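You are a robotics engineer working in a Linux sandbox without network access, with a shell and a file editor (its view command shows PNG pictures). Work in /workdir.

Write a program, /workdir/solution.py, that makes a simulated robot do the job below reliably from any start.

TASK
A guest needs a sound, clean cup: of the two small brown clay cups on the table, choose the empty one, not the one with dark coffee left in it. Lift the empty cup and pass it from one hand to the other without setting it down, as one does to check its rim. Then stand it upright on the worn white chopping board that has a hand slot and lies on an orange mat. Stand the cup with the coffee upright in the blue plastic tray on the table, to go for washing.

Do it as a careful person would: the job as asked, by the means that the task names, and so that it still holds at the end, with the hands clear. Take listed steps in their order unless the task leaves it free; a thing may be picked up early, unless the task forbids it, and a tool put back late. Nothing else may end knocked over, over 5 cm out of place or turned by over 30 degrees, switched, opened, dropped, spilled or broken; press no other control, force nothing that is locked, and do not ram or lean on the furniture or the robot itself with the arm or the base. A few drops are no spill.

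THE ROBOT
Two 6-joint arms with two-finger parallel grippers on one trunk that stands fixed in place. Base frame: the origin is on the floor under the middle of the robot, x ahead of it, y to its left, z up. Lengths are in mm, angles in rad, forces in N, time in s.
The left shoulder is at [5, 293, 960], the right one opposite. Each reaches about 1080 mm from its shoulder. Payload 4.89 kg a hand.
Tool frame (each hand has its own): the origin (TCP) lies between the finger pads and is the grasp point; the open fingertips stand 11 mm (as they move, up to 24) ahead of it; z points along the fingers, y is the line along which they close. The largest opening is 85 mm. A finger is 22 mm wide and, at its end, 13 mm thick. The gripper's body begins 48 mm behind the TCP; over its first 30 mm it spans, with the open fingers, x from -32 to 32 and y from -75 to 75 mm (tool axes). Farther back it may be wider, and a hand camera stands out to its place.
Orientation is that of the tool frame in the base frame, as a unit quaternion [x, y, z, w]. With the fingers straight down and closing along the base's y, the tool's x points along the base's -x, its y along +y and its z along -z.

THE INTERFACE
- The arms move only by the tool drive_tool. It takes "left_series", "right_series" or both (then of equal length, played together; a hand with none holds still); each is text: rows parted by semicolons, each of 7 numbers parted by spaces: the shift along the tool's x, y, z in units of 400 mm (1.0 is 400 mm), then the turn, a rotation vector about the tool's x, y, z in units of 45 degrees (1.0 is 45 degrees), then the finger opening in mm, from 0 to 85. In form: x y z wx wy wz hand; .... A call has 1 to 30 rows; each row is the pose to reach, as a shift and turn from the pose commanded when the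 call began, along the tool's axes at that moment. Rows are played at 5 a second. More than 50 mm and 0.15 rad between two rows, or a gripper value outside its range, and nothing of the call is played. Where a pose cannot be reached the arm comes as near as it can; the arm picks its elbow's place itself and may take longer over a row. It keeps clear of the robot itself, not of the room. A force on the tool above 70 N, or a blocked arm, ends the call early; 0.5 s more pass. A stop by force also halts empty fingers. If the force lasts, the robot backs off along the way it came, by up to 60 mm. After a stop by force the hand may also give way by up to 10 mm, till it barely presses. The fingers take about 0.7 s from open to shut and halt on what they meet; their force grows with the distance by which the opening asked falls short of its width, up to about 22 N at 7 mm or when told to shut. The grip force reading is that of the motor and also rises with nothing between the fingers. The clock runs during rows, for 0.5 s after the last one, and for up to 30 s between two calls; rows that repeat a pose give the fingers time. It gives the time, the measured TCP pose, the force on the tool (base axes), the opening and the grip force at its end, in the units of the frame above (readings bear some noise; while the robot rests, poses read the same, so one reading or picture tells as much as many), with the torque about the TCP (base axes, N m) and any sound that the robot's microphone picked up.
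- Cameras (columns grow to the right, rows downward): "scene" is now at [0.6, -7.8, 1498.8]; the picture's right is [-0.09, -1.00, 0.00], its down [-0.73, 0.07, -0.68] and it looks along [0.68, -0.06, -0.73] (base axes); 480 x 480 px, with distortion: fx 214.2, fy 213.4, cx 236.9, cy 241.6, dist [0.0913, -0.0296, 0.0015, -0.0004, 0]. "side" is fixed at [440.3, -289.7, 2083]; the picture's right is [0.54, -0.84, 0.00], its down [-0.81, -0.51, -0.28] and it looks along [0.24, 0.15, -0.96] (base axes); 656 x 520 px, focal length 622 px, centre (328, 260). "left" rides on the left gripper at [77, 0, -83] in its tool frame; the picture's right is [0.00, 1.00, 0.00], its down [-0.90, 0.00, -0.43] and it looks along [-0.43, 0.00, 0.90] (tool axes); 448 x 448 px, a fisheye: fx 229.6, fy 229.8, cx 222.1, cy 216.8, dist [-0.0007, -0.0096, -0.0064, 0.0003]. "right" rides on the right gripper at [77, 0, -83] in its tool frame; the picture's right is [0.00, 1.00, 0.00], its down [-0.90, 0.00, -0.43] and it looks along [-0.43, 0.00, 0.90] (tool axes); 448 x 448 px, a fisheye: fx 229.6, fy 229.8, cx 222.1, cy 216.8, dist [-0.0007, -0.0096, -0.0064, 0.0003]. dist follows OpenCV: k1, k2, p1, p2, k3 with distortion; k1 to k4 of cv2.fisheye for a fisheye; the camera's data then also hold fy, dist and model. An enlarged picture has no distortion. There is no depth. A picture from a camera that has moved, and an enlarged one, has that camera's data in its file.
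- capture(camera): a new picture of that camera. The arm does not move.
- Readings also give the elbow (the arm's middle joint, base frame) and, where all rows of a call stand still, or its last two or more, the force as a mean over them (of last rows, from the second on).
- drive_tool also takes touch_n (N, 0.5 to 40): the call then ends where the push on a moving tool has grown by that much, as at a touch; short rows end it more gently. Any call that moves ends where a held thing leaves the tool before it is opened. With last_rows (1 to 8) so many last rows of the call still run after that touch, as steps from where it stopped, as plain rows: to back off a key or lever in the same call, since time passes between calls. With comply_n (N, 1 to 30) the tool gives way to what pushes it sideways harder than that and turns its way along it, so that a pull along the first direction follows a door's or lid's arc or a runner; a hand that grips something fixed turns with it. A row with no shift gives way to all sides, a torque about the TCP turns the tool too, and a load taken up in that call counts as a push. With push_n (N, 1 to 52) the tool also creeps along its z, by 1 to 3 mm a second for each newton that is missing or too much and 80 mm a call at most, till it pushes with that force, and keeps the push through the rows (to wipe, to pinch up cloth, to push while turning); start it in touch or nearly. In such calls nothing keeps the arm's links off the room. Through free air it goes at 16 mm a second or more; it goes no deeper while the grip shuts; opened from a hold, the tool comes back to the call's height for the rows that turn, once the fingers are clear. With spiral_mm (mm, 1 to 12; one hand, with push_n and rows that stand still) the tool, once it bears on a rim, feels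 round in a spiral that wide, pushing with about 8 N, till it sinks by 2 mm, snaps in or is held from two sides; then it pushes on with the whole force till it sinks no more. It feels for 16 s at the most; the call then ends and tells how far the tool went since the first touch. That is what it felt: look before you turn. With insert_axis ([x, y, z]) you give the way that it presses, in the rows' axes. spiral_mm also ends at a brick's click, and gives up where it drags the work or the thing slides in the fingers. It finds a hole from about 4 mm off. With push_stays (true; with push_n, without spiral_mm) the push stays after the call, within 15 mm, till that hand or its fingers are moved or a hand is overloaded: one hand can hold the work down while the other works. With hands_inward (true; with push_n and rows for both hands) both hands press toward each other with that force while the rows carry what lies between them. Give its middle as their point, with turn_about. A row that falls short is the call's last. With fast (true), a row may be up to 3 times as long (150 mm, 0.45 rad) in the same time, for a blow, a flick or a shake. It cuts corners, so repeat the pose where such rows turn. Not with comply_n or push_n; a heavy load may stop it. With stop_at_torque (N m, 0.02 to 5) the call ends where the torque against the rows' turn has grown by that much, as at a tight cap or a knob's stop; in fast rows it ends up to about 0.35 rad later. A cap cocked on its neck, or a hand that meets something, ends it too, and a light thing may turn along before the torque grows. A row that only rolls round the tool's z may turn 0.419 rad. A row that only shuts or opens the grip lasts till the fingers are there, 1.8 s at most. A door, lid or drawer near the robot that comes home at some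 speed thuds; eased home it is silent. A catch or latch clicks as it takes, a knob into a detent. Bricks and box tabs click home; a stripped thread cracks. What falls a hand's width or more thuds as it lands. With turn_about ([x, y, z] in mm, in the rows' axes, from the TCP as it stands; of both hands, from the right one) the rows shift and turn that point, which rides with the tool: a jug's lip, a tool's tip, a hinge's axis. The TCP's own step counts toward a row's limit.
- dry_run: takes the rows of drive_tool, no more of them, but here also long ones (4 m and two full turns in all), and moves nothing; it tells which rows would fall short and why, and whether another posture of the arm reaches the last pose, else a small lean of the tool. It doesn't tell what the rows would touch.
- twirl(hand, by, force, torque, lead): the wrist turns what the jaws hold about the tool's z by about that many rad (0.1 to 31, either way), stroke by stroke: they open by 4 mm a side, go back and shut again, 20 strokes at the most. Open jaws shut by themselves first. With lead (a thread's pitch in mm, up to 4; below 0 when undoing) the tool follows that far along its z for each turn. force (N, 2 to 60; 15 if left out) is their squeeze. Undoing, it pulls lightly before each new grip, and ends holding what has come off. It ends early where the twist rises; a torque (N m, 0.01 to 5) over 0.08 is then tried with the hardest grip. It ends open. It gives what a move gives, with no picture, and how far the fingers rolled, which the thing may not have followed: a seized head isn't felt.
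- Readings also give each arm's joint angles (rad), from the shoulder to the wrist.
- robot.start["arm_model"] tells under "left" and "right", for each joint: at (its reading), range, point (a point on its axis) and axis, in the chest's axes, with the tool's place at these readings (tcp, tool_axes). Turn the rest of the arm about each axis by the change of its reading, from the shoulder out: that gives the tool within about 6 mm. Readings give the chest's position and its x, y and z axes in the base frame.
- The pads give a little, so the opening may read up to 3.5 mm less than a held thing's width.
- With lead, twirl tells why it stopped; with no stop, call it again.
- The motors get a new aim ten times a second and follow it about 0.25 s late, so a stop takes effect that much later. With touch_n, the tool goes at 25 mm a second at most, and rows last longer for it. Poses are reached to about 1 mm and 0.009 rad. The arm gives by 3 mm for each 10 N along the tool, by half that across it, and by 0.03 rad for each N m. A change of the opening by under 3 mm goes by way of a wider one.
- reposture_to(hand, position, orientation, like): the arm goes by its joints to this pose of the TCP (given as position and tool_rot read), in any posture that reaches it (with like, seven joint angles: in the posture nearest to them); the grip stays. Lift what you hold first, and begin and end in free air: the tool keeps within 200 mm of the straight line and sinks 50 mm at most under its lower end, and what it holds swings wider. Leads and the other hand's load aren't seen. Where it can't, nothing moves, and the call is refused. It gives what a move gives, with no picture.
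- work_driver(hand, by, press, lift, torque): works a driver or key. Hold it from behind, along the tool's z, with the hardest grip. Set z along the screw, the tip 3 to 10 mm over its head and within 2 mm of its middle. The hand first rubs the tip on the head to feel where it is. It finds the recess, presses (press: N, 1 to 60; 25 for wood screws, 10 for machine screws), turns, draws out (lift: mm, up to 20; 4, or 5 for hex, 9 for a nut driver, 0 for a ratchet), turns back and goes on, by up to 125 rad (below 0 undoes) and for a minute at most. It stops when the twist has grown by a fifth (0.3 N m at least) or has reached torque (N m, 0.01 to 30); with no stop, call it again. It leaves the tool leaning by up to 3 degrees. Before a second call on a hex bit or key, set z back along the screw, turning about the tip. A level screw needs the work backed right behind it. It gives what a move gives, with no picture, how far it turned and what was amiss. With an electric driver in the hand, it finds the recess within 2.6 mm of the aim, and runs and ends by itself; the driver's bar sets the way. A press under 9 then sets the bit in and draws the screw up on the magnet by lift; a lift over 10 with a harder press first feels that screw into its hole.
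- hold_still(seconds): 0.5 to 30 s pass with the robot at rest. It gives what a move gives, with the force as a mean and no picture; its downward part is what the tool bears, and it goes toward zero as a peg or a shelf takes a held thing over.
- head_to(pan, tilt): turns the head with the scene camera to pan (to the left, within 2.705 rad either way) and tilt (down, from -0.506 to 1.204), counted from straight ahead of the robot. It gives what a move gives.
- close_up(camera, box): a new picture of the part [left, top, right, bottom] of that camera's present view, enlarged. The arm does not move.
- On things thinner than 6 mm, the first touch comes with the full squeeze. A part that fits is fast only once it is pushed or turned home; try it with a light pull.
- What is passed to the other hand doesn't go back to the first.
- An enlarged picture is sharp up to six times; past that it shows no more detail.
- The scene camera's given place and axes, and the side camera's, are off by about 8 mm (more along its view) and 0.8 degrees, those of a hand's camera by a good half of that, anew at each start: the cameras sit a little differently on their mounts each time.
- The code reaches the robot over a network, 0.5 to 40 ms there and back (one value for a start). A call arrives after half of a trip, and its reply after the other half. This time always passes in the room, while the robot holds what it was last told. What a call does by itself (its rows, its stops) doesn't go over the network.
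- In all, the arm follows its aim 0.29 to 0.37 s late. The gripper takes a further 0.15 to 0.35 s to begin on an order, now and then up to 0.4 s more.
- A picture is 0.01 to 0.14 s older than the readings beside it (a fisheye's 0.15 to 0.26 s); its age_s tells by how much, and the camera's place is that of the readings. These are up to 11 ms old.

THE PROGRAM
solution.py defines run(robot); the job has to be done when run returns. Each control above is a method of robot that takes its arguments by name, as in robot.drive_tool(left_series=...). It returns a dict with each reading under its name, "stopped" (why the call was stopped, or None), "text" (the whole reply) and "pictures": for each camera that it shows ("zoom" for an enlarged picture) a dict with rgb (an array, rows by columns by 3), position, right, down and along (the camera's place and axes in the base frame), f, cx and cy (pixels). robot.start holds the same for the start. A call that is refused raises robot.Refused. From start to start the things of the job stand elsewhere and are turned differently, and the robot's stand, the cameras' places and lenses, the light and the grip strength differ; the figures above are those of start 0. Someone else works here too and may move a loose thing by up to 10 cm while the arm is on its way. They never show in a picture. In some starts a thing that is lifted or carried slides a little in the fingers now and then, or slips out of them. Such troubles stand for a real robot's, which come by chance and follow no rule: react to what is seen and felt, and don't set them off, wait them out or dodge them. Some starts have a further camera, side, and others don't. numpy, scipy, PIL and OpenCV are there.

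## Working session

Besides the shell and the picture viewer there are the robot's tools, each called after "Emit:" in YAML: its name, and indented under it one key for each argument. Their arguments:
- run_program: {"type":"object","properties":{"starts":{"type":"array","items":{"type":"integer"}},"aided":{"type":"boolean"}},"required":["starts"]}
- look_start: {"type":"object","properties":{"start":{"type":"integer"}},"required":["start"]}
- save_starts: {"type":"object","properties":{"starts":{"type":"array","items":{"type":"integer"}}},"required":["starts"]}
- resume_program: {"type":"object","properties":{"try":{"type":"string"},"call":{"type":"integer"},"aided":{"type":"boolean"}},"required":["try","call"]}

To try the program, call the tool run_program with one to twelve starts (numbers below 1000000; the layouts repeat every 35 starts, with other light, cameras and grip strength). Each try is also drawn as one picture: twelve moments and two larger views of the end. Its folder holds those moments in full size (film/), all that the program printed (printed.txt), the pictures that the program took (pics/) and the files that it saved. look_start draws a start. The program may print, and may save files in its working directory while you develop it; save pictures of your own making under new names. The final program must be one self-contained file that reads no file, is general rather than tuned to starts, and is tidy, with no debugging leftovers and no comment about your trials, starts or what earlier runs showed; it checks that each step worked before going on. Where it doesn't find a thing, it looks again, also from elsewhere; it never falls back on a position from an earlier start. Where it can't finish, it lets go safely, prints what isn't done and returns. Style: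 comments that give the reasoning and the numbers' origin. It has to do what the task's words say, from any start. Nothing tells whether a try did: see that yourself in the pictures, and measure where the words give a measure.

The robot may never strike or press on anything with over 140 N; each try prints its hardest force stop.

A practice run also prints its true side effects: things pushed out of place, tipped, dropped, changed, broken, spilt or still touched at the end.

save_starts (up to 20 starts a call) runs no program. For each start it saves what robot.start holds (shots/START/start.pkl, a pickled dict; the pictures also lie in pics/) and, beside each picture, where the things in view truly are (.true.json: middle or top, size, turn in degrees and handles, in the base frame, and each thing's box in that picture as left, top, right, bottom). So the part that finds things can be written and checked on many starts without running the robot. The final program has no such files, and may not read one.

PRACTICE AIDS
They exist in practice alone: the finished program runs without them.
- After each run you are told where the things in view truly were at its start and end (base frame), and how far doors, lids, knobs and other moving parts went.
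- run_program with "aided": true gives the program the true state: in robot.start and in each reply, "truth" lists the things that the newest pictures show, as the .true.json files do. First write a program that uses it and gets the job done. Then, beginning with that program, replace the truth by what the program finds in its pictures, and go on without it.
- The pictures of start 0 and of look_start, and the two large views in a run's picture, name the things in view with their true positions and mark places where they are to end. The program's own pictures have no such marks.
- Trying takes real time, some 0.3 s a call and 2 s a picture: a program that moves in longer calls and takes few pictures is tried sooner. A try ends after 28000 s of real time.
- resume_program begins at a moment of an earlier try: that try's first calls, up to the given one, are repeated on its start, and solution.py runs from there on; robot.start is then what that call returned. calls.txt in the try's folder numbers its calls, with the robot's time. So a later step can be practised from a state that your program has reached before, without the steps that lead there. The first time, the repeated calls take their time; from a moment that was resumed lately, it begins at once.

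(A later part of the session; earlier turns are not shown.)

View /workdir/runs/030_start249129/film.png

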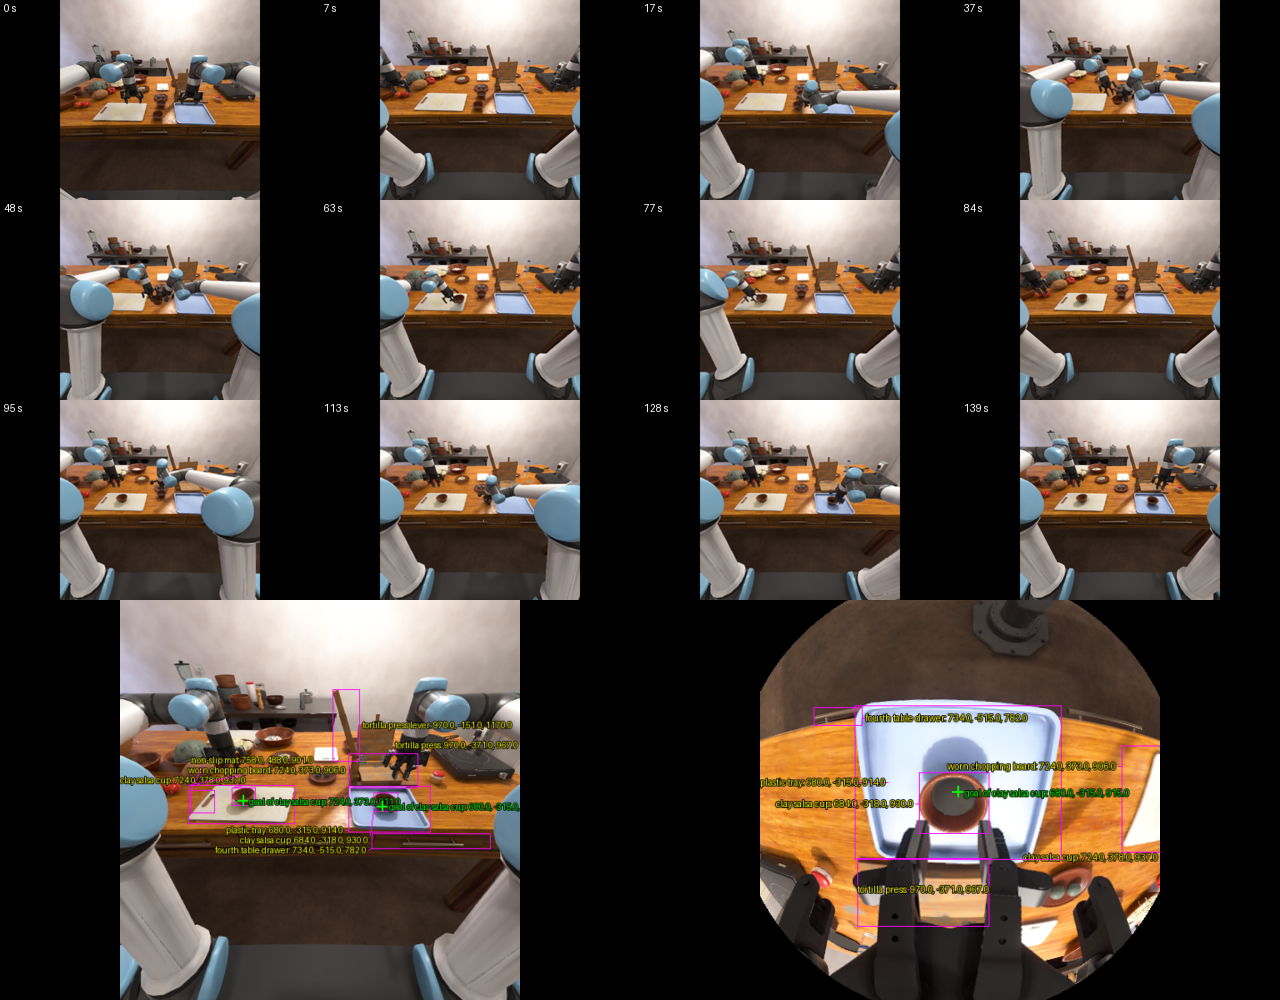

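Emit:
run_program:
  starts: [435227,496829,211353,188096,323540,95723,401608,366615,693227,24862,408551,96720]

```text
start 435227: the program ran to its end; ended at 137 s after 86 calls; force stops 0; side effects: none; picture: runs/031_start435227/film.png
truly, at the start (base frame, mm): clay salsa cup middle [648.0, 65.0, 926.0], turned 26.0 degrees; worn chopping board top [774.0, 423.0, 911.0], turned -93.0 degrees; clay salsa cup middle [679.0, -117.0, 926.0], turned 118.0 degrees; plastic tray middle [750.0, -360.0, 914.0], turned -90.0 degrees
truly, at the end (base frame, mm): clay salsa cup middle [774.0, 427.0, 937.0], turned 110.0 degrees; worn chopping board top [774.0, 423.0, 911.0], turned -93.0 degrees; clay salsa cup middle [755.0, -355.0, 930.0], turned 118.0 degrees; plastic tray middle [750.0, -360.0, 914.0], turned -90.0 degrees; worn chopping board middle [774.0, 423.0, 906.0], turned -93.0 degrees; non-slip mat middle [808.0, 538.0, 901.0], turned -85.0 degrees; fourth table drawer middle [784.0, -465.0, 782.0], slid to 0.0 (shut 0.0, open 330.0); tortilla press middle [1020.0, -321.0, 967.0], turned -90.0 degrees; tortilla press lever middle [1020.0, -101.0, 1170.0], turned to 112.0 degrees (shut -1.0, open 112.0); kitchen timer dial middle [960.0, -620.0, 948.0], turned to 0.0 degrees (shut 0.0, open 355.0); second table drawer middle [784.0, 685.0, 782.0], slid to 0.0 (shut 0.0, open 330.0); kitchen timer middle [960.0, -620.0, 917.0], turned -90.0 degrees
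truly, parts that move: fourth table drawer slides from 0 (shut) to 330 (open) mm: 0 at the start, 0 to 0 on the way, 0 at the end; tortilla press lever turns from -1 (shut) to 112 (open) degrees: 112 at the start, 112 to 112 on the way, 112 at the end; kitchen timer dial turns from 0 (shut) to 355 (open) degrees: 0 at the start, 0 to 0 on the way, 0 at the end; second table drawer slides from 0 (shut) to 330 (open) mm: 0 at the start, 0 to 0 on the way, 0 at the end; third table drawer slides from 0 (shut) to 330 (open) mm: 0 at the start, 0 to 0 on the way, 0 at the end
Done.

start 496829: the program ran to its end; ended at 141 s after 94 calls; force stops 0; side effects: none; picture: runs/031_start496829/film.png
truly, at the start (base frame, mm): clay salsa cup middle [608.0, -76.0, 926.0], turned -173.0 degrees; worn chopping board top [724.0, 373.0, 911.0], turned -93.0 degrees; clay salsa cup middle [767.0, -109.0, 926.0], turned 72.0 degrees; plastic tray middle [670.0, -377.0, 914.0], turned 0.0 degrees
truly, at the end (base frame, mm): clay salsa cup middle [724.0, 383.0, 937.0], turned -102.0 degrees; worn chopping board top [724.0, 373.0, 911.0], turned -93.0 degrees; clay salsa cup middle [667.0, -381.0, 930.0], turned 72.0 degrees; plastic tray middle [670.0, -377.0, 914.0], turned 0.0 degrees; worn chopping board middle [724.0, 373.0, 906.0], turned -93.0 degrees; non-slip mat middle [758.0, 488.0, 901.0], turned -85.0 degrees; fourth table drawer middle [734.0, -515.0, 782.0], slid to 0.0 (shut 0.0, open 330.0); tortilla press middle [970.0, -371.0, 967.0], turned -90.0 degrees; tortilla press lever middle [970.0, -151.0, 1170.0], turned to 112.0 degrees (shut -1.0, open 112.0); second table drawer middle [734.0, 635.0, 782.0], slid to 0.0 (shut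 0.0, open 330.0)
truly, parts that move: fourth table drawer slides from 0 (shut) to 330 (open) mm: 0 at the start, 0 to 0 on the way, 0 at the end; second table drawer slides from 0 (shut) to 330 (open) mm: 0 at the start, 0 to 0 on the way, 0 at the end; kitchen timer dial turns from 0 (shut) to 355 (open) degrees: 0 at the start, 0 to 0 on the way, 0 at the end; tortilla press lever turns from -1 (shut) to 112 (open) degrees: 112 at the start, 112 to 112 on the way, 112 at the end; third table drawer slides from 0 (shut) to 330 (open) mm: 0 at the start, 0 to 0 on the way, 0 at the end
Done.

start 211353: the program ran to its end; ended at 132 s after 86 calls; force stops 0; side effects: none; picture: runs/031_start211353/film.png
truly, at the start (base frame, mm): clay salsa cup middle [669.0, 31.0, 926.0], turned -55.0 degrees; worn chopping board top [724.0, 373.0, 911.0], turned -93.0 degrees; clay salsa cup middle [754.0, -169.0, 926.0], turned -159.0 degrees; plastic tray middle [700.0, -410.0, 914.0], turned -90.0 degrees; tortilla press lever middle [970.0, -151.0, 1170.0], turned to 112.0 degrees (shut -1.0, open 112.0); worn chopping board middle [724.0, 373.0, 906.0], turned -93.0 degrees; tortilla press middle [970.0, -371.0, 967.0], turned -90.0 degrees; fourth table drawer middle [734.0, -515.0, 782.0], slid to 0.0 (shut 0.0, open 330.0)
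truly, at the end (base frame, mm): clay salsa cup middle [723.0, 375.0, 937.0], turned 22.0 degrees; worn chopping board top [724.0, 373.0, 911.0], turned -93.0 degrees; clay salsa cup middle [695.0, -413.0, 930.0], turned -160.0 degrees; plastic tray middle [700.0, -410.0, 914.0], turned -90.0 degrees; worn chopping board middle [724.0, 373.0, 906.0], turned -93.0 degrees; non-slip mat middle [758.0, 488.0, 901.0], turned -85.0 degrees; fourth table drawer middle [734.0, -515.0, 782.0], slid to 0.0 (shut 0.0, open 330.0); tortilla press middle [970.0, -371.0, 967.0], turned -90.0 degrees; kitchen timer dial middle [910.0, -670.0, 948.0], turned to 0.0 degrees (shut 0.0, open 355.0); tortilla press lever middle [970.0, -151.0, 1170.0], turned to 112.0 degrees (shut -1.0, open 112.0); kitchen timer middle [910.0, -670.0, 917.0], turned -90.0 degrees; second table drawer middle [734.0, 635.0, 782.0], slid to 0.0 (shut 0.0, open 330.0)
truly, parts that move: tortilla press lever turns from -1 (shut) to 112 (open) degrees: 112 at the start, 112 to 112 on the way, 112 at the end; fourth table drawer slides from 0 (shut) to 330 (open) mm: 0 at the start, 0 to 0 on the way, 0 at the end; second table drawer slides from 0 (shut) to 330 (open) mm: 0 at the start, 0 to 0 on the way, 0 at the end; kitchen timer dial turns from 0 (shut) to 355 (open) degrees: 0 at the start, 0 to 0 on the way, 0 at the end; third table drawer slides from 0 (shut) to 330 (open) mm: 0 at the start, 0 to 0 on the way, 0 at the end
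Done.

start 188096: the program ran to its end; ended at 142 s after 89 calls; force stops 0; side effects: none; picture: runs/031_start188096/film.png
truly, at the start (base frame, mm): clay salsa cup middle [548.0, 20.0, 926.0], turned 24.0 degrees; worn chopping board top [674.0, 373.0, 911.0], turned -93.0 degrees; clay salsa cup middle [705.0, -129.0, 926.0], turned -129.0 degrees; plastic tray middle [617.0, -481.0, 914.0], turned 6.0 degrees; tortilla press lever middle [920.0, -151.0, 1170.0], turned to 112.0 degrees (shut -1.0, open 112.0); worn chopping board middle [674.0, 373.0, 906.0], turned -93.0 degrees
truly, at the end (base frame, mm): clay salsa cup middle [670.0, 374.0, 937.0], turned 95.0 degrees; worn chopping board top [674.0, 373.0, 911.0], turned -93.0 degrees; clay salsa cup middle [616.0, -485.0, 930.0], turned -128.0 degrees; plastic tray middle [617.0, -481.0, 914.0], turned 6.0 degrees; worn chopping board middle [674.0, 373.0, 906.0], turned -93.0 degrees; non-slip mat middle [708.0, 488.0, 901.0], turned -85.0 degrees; fourth table drawer middle [684.0, -515.0, 782.0], slid to 0.0 (shut 0.0, open 330.0); kitchen timer dial middle [860.0, -670.0, 948.0], turned to 0.0 degrees (shut 0.0, open 355.0); kitchen timer middle [860.0, -670.0, 917.0], turned -90.0 degrees; tortilla press middle [920.0, -371.0, 967.0], turned -90.0 degrees; second table drawer middle [684.0, 635.0, 782.0], slid to 0.0 (shut 0.0, open 330.0)
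truly, parts that move: tortilla press lever turns from -1 (shut) to 112 (open) degrees: 112 at the start, 112 to 112 on the way, 112 at the end; fourth table drawer slides from 0 (shut) to 330 (open) mm: 0 at the start, 0 to 0 on the way, 0 at the end; kitchen timer dial turns from 0 (shut) to 355 (open) degrees: 0 at the start, 0 to 0 on the way, 0 at the end; second table drawer slides from 0 (shut) to 330 (open) mm: 0 at the start, 0 to 0 on the way, 0 at the end; third table drawer slides from 0 (shut) to 330 (open) mm: 0 at the start, 0 to 0 on the way, 0 at the end
Done.

start 323540: the program ran to its end; ended at 142 s after 90 calls; force stops 0; side effects: none; picture: runs/031_start323540/film.png
truly, at the start (base frame, mm): clay salsa cup middle [651.0, -51.0, 926.0], turned -130.0 degrees; worn chopping board top [724.0, 323.0, 911.0], turned -93.0 degrees; clay salsa cup middle [779.0, -209.0, 926.0], turned -175.0 degrees; plastic tray middle [700.0, -460.0, 914.0], turned -90.0 degrees; worn chopping board middle [724.0, 323.0, 906.0], turned -93.0 degrees; third table drawer middle [734.0, 10.0, 782.0], slid to 0.0 (shut 0.0, open 330.0); non-slip mat middle [758.0, 438.0, 901.0], turned -85.0 degrees; fourth table drawer middle [734.0, -565.0, 782.0], slid to 0.0 (shut 0.0, open 330.0)
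truly, at the end (base frame, mm): clay salsa cup middle [721.0, 332.0, 937.0], turned -58.0 degrees; worn chopping board top [724.0, 323.0, 911.0], turned -93.0 degrees; clay salsa cup middle [693.0, -462.0, 930.0], turned -175.0 degrees; plastic tray middle [700.0, -460.0, 914.0], turned -90.0 degrees; worn chopping board middle [724.0, 323.0, 906.0], turned -93.0 degrees; non-slip mat middle [758.0, 438.0, 901.0], turned -85.0 degrees; fourth table drawer middle [734.0, -565.0, 782.0], slid to 0.0 (shut 0.0, open 330.0); tortilla press middle [970.0, -421.0, 967.0], turned -90.0 degrees; tortilla press lever middle [970.0, -201.0, 1170.0], turned to 112.0 degrees (shut -1.0, open 112.0); second table drawer middle [734.0, 585.0, 782.0], slid to 0.0 (shut 0.0, open 330.0); kitchen timer dial middle [910.0, -720.0, 948.0], turned to 0.0 degrees (shut 0.0, open 355.0)
truly, parts that move: third table drawer slides from 0 (shut) to 330 (open) mm: 0 at the start, 0 to 0 on the way, 0 at the end; fourth table drawer slides from 0 (shut) to 330 (open) mm: 0 at the start, 0 to 0 on the way, 0 at the end; second table drawer slides from 0 (shut) to 330 (open) mm: 0 at the start, 0 to 0 on the way, 0 at the end; tortilla press lever turns from -1 (shut) to 112 (open) degrees: 112 at the start, 112 to 112 on the way, 112 at the end; kitchen timer dial turns from 0 (shut) to 355 (open) degrees: 0 at the start, 0 to 0 on the way, 0 at the end
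Done.

start 95723: the program ran to its end; ended at 136 s after 89 calls; force stops 0; side effects: none; picture: runs/031_start95723/film.png
truly, at the start (base frame, mm): clay salsa cup middle [696.0, 117.0, 926.0], turned 88.0 degrees; worn chopping board top [724.0, 423.0, 911.0], turned -93.0 degrees; clay salsa cup middle [805.0, -45.0, 926.0], turned -99.0 degrees; plastic tray middle [678.0, -341.0, 914.0], turned -82.0 degrees; worn chopping board middle [724.0, 423.0, 906.0], turned -93.0 degrees; non-slip mat middle [758.0, 538.0, 901.0], turned -85.0 degrees; tortilla press lever middle [970.0, -101.0, 1170.0], turned to 112.0 degrees (shut -1.0, open 112.0)
truly, at the end (base frame, mm): clay salsa cup middle [723.0, 424.0, 937.0], turned 160.0 degrees; worn chopping board top [724.0, 423.0, 911.0], turned -93.0 degrees; clay salsa cup middle [677.0, -346.0, 930.0], turned -100.0 degrees; plastic tray middle [678.0, -341.0, 914.0], turned -82.0 degrees; worn chopping board middle [724.0, 423.0, 906.0], turned -93.0 degrees; non-slip mat middle [758.0, 538.0, 901.0], turned -85.0 degrees; fourth table drawer middle [734.0, -465.0, 782.0], slid to 0.0 (shut 0.0, open 330.0); tortilla press middle [970.0, -321.0, 967.0], turned -90.0 degrees; tortilla press lever middle [970.0, -101.0, 1170.0], turned to 112.0 degrees (shut -1.0, open 112.0); second table drawer middle [734.0, 685.0, 782.0], slid to 0.0 (shut 0.0, open 330.0)
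truly, parts that move: tortilla press lever turns from -1 (shut) to 112 (open) degrees: 112 at the start, 112 to 112 on the way, 112 at the end; fourth table drawer slides from 0 (shut) to 330 (open) mm: 0 at the start, 0 to 0 on the way, 0 at the end; kitchen timer dial turns from 0 (shut) to 355 (open) degrees: 0 at the start, 0 to 0 on the way, 0 at the end; second table drawer slides from 0 (shut) to 330 (open) mm: 0 at the start, 0 to 0 on the way, 0 at the end; third table drawer slides from 0 (shut) to 330 (open) mm: 0 at the start, 0 to 0 on the way, 0 at the end; kitchen scale tare button slides from 0 (shut) to 2 (open) mm: -0 at the start, -0 to -0 on the way, -0 at the end
Done.

start 401608: the program ran to its end; ended at 137 s after 88 calls; force stops 0; side effects: none; picture: runs/031_start401608/film.png
truly, at the start (base frame, mm): clay salsa cup middle [654.0, 27.0, 926.0], turned -145.0 degrees; worn chopping board top [724.0, 373.0, 911.0], turned -93.0 degrees; clay salsa cup middle [708.0, -203.0, 926.0], turned -4.0 degrees; plastic tray middle [668.0, -456.0, 914.0], turned -2.0 degrees; worn chopping board middle [724.0, 373.0, 906.0], turned -93.0 degrees; third table drawer middle [734.0, 60.0, 782.0], slid to 0.0 (shut 0.0, open 330.0); non-slip mat middle [758.0, 488.0, 901.0], turned -85.0 degrees; tortilla press lever middle [970.0, -151.0, 1170.0], turned to 112.0 degrees (shut -1.0, open 112.0)
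truly, at the end (base frame, mm): clay salsa cup middle [721.0, 371.0, 937.0], turned -75.0 degrees; worn chopping board top [724.0, 373.0, 911.0], turned -93.0 degrees; clay salsa cup middle [672.0, -456.0, 930.0], turned 0.0 degrees; plastic tray middle [668.0, -456.0, 914.0], turned -2.0 degrees; worn chopping board middle [724.0, 373.0, 906.0], turned -93.0 degrees; non-slip mat middle [758.0, 488.0, 901.0], turned -85.0 degrees; fourth table drawer middle [734.0, -515.0, 782.0], slid to 0.0 (shut 0.0, open 330.0); kitchen timer dial middle [910.0, -670.0, 948.0], turned to 0.0 degrees (shut 0.0, open 355.0); kitchen timer middle [910.0, -670.0, 917.0], turned -90.0 degrees; tortilla press middle [970.0, -371.0, 967.0], turned -90.0 degrees; second table drawer middle [734.0, 635.0, 782.0], slid to 0.0 (shut 0.0, open 330.0)
truly, parts that move: third table drawer slides from 0 (shut) to 330 (open) mm: 0 at the start, 0 to 0 on the way, 0 at the end; tortilla press lever turns from -1 (shut) to 112 (open) degrees: 112 at the start, 112 to 112 on the way, 112 at the end; fourth table drawer slides from 0 (shut) to 330 (open) mm: 0 at the start, 0 to 0 on the way, 0 at the end; second table drawer slides from 0 (shut) to 330 (open) mm: 0 at the start, 0 to 0 on the way, 0 at the end; kitchen timer dial turns from 0 (shut) to 355 (open) degrees: 0 at the start, 0 to 0 on the way, 0 at the end
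Done.

start 366615: the program ran to its end; ended at 135 s after 87 calls; force stops 0; side effects: none; picture: runs/031_start366615/film.png
truly, at the start (base frame, mm): clay salsa cup middle [675.0, 7.0, 926.0], turned -102.0 degrees; worn chopping board top [724.0, 323.0, 911.0], turned -93.0 degrees; clay salsa cup middle [708.0, -181.0, 926.0], turned -101.0 degrees; plastic tray middle [700.0, -460.0, 914.0], turned -90.0 degrees; worn chopping board middle [724.0, 323.0, 906.0], turned -93.0 degrees
truly, at the end (base frame, mm): clay salsa cup middle [725.0, 326.0, 937.0], turned -25.0 degrees; worn chopping board top [724.0, 323.0, 911.0], turned -93.0 degrees; clay salsa cup middle [700.0, -460.0, 930.0], turned -99.0 degrees; plastic tray middle [700.0, -460.0, 914.0], turned -90.0 degrees; worn chopping board middle [724.0, 323.0, 906.0], turned -93.0 degrees; non-slip mat middle [758.0, 438.0, 901.0], turned -85.0 degrees; fourth table drawer middle [734.0, -565.0, 782.0], slid to 0.0 (shut 0.0, open 330.0); tortilla press middle [970.0, -421.0, 967.0], turned -90.0 degrees; kitchen timer dial middle [910.0, -720.0, 948.0], turned to 0.0 degrees (shut 0.0, open 355.0); kitchen timer middle [910.0, -720.0, 917.0], turned -90.0 degrees; tortilla press lever middle [970.0, -201.0, 1170.0], turned to 112.0 degrees (shut -1.0, open 112.0); second table drawer middle [734.0, 585.0, 782.0], slid to 0.0 (shut 0.0, open 330.0)
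truly, parts that move: fourth table drawer slides from 0 (shut) to 330 (open) mm: 0 at the start, 0 to 0 on the way, 0 at the end; second table drawer slides from 0 (shut) to 330 (open) mm: 0 at the start, 0 to 0 on the way, 0 at the end; kitchen timer dial turns from 0 (shut) to 355 (open) degrees: 0 at the start, 0 to 0 on the way, 0 at the end; tortilla press lever turns from -1 (shut) to 112 (open) degrees: 112 at the start, 112 to 112 on the way, 112 at the end; third table drawer slides from 0 (shut) to 330 (open) mm: 0 at the start, 0 to 0 on the way, 0 at the end
Done.

start 693227: the program ran to its end; ended at 138 s after 89 calls; force stops 0; side effects: none; picture: runs/031_start693227/film.png
truly, at the start (base frame, mm): clay salsa cup middle [542.0, -6.0, 926.0], turned -78.0 degrees; worn chopping board top [674.0, 373.0, 911.0], turned -93.0 degrees; clay salsa cup middle [732.0, -68.0, 926.0], turned 144.0 degrees; plastic tray middle [618.0, -432.0, 914.0], turned 98.0 degrees; worn chopping board middle [674.0, 373.0, 906.0], turned -93.0 degrees; tortilla press lever middle [920.0, -151.0, 1170.0], turned to 112.0 degrees (shut -1.0, open 112.0)
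truly, at the end (base frame, mm): clay salsa cup middle [671.0, 370.0, 937.0], turned -9.0 degrees; worn chopping board top [674.0, 373.0, 911.0], turned -93.0 degrees; clay salsa cup middle [617.0, -437.0, 930.0], turned 145.0 degrees; plastic tray middle [618.0, -432.0, 914.0], turned 98.0 degrees; worn chopping board middle [674.0, 373.0, 906.0], turned -93.0 degrees; non-slip mat middle [708.0, 488.0, 901.0], turned -85.0 degrees; fourth table drawer middle [684.0, -515.0, 782.0], slid to 0.0 (shut 0.0, open 330.0); kitchen timer dial middle [860.0, -670.0, 948.0], turned to 0.0 degrees (shut 0.0, open 355.0); tortilla press middle [920.0, -371.0, 967.0], turned -90.0 degrees; kitchen timer middle [860.0, -670.0, 917.0], turned -90.0 degrees; second table drawer middle [684.0, 635.0, 782.0], slid to 0.0 (shut 0.0, open 330.0)
truly, parts that move: tortilla press lever turns from -1 (shut) to 112 (open) degrees: 112 at the start, 112 to 112 on the way, 112 at the end; fourth table drawer slides from 0 (shut) to 330 (open) mm: 0 at the start, 0 to 0 on the way, 0 at the end; kitchen timer dial turns from 0 (shut) to 355 (open) degrees: 0 at the start, 0 to 0 on the way, 0 at the end; second table drawer slides from 0 (shut) to 330 (open) mm: 0 at the start, 0 to 0 on the way, 0 at the end; third table drawer slides from 0 (shut) to 330 (open) mm: 0 at the start, 0 to 0 on the way, 0 at the end
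Done.

start 24862: the program ran to its end; ended at 149 s after 98 calls; force stops 0; side effects: none; picture: runs/031_start24862/film.png
truly, at the start (base frame, mm): clay salsa cup middle [568.0, -81.0, 926.0], turned -176.0 degrees; worn chopping board top [674.0, 323.0, 911.0], turned -93.0 degrees; clay salsa cup middle [714.0, -124.0, 926.0], turned -66.0 degrees; plastic tray middle [650.0, -460.0, 914.0], turned -90.0 degrees; tortilla press lever middle [920.0, -201.0, 1170.0], turned to 112.0 degrees (shut -1.0, open 112.0)
truly, at the end (base frame, mm): clay salsa cup middle [673.0, 324.0, 937.0], turned -110.0 degrees; worn chopping board top [674.0, 323.0, 911.0], turned -93.0 degrees; clay salsa cup middle [641.0, -457.0, 930.0], turned -64.0 degrees; plastic tray middle [650.0, -460.0, 914.0], turned -90.0 degrees; worn chopping board middle [674.0, 323.0, 906.0], turned -93.0 degrees; non-slip mat middle [708.0, 438.0, 901.0], turned -85.0 degrees; fourth table drawer middle [684.0, -565.0, 782.0], slid to 0.0 (shut 0.0, open 330.0); kitchen timer dial middle [860.0, -720.0, 948.0], turned to 0.0 degrees (shut 0.0, open 355.0); tortilla press middle [920.0, -421.0, 967.0], turned -90.0 degrees; kitchen timer middle [860.0, -720.0, 917.0], turned -90.0 degrees; tortilla press lever middle [920.0, -201.0, 1170.0], turned to 112.0 degrees (shut -1.0, open 112.0); second table drawer middle [684.0, 585.0, 782.0], slid to 0.0 (shut 0.0, open 330.0)
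truly, parts that move: tortilla press lever turns from -1 (shut) to 112 (open) degrees: 112 at the start, 112 to 112 on the way, 112 at the end; fourth table drawer slides from 0 (shut) to 330 (open) mm: 0 at the start, 0 to 0 on the way, 0 at the end; second table drawer slides from 0 (shut) to 330 (open) mm: 0 at the start, 0 to 0 on the way, 0 at the end; kitchen timer dial turns from 0 (shut) to 355 (open) degrees: 0 at the start, 0 to 0 on the way, 0 at the end; third table drawer slides from 0 (shut) to 330 (open) mm: 0 at the start, 0 to 0 on the way, 0 at the end
Done.

start 408551: the program ran to its end; ended at 137 s after 87 calls; force stops 0; side effects: none; picture: runs/031_start408551/film.png
truly, at the start (base frame, mm): clay salsa cup middle [718.0, 20.0, 926.0], turned 75.0 degrees; worn chopping board top [724.0, 373.0, 911.0], turned -93.0 degrees; clay salsa cup middle [766.0, -158.0, 926.0], turned -19.0 degrees; plastic tray middle [700.0, -410.0, 914.0], turned -90.0 degrees
truly, at the end (base frame, mm): clay salsa cup middle [715.0, 378.0, 937.0], turned 148.0 degrees; worn chopping board top [724.0, 373.0, 911.0], turned -93.0 degrees; clay salsa cup middle [692.0, -417.0, 930.0], turned -16.0 degrees; plastic tray middle [700.0, -410.0, 914.0], turned -90.0 degrees; worn chopping board middle [724.0, 373.0, 906.0], turned -93.0 degrees; non-slip mat middle [758.0, 488.0, 901.0], turned -85.0 degrees; fourth table drawer middle [734.0, -515.0, 782.0], slid to 0.0 (shut 0.0, open 330.0); tortilla press middle [970.0, -371.0, 967.0], turned -90.0 degrees; kitchen timer dial middle [910.0, -670.0, 948.0], turned to 0.0 degrees (shut 0.0, open 355.0); kitchen timer middle [910.0, -670.0, 917.0], turned -90.0 degrees; tortilla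 press lever middle [970.0, -151.0, 1170.0], turned to 112.0 degrees (shut -1.0, open 112.0); second table drawer middle [734.0, 635.0, 782.0], slid to 0.0 (shut 0.0, open 330.0)
truly, parts that move: fourth table drawer slides from 0 (shut) to 330 (open) mm: 0 at the start, 0 to 0 on the way, 0 at the end; second table drawer slides from 0 (shut) to 330 (open) mm: 0 at the start, 0 to 0 on the way, 0 at the end; kitchen timer dial turns from 0 (shut) to 355 (open) degrees: 0 at the start, 0 to 0 on the way, 0 at the end; tortilla press lever turns from -1 (shut) to 112 (open) degrees: 112 at the start, 112 to 112 on the way, 112 at the end; third table drawer slides from 0 (shut) to 330 (open) mm: 0 at the start, 0 to 0 on the way, 0 at the end
Done.

start 96720: the program ran to its end; ended at 140 s after 92 calls; force stops 0; side effects: none; picture: runs/031_start96720/film.png
truly, at the start (base frame, mm): clay salsa cup middle [614.0, -65.0, 926.0], turned 79.0 degrees; worn chopping board top [724.0, 323.0, 911.0], turned -93.0 degrees; clay salsa cup middle [699.0, -201.0, 926.0], turned -86.0 degrees; plastic tray middle [699.0, -430.0, 914.0], turned -92.0 degrees; worn chopping board middle [724.0, 323.0, 906.0], turned -93.0 degrees
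truly, at the end (base frame, mm): clay salsa cup middle [731.0, 330.0, 937.0], turned 161.0 degrees; worn chopping board top [724.0, 323.0, 911.0], turned -93.0 degrees; clay salsa cup middle [698.0, -433.0, 930.0], turned -82.0 degrees; plastic tray middle [699.0, -430.0, 914.0], turned -92.0 degrees; worn chopping board middle [724.0, 323.0, 906.0], turned -93.0 degrees; non-slip mat middle [758.0, 438.0, 901.0], turned -85.0 degrees; tortilla press middle [970.0, -421.0, 967.0], turned -90.0 degrees; tortilla press lever middle [970.0, -201.0, 1170.0], turned to 112.0 degrees (shut -1.0, open 112.0); fourth table drawer middle [734.0, -565.0, 782.0], slid to 0.0 (shut 0.0, open 330.0); second table drawer middle [734.0, 585.0, 782.0], slid to 0.0 (shut 0.0, open 330.0)
truly, parts that move: fourth table drawer slides from 0 (shut) to 330 (open) mm: 0 at the start, 0 to 0 on the way, 0 at the end; second table drawer slides from 0 (shut) to 330 (open) mm: 0 at the start, 0 to 0 on the way, 0 at the end; tortilla press lever turns from -1 (shut) to 112 (open) degrees: 112 at the start, 112 to 112 on the way, 112 at the end; third table drawer slides from 0 (shut) to 330 (open) mm: 0 at the start, 0 to 0 on the way, 0 at the end; kitchen timer dial turns from 0 (shut) to 355 (open) degrees: 0 at the start, 0 to 0 on the way, 0 at the end
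Done.
```

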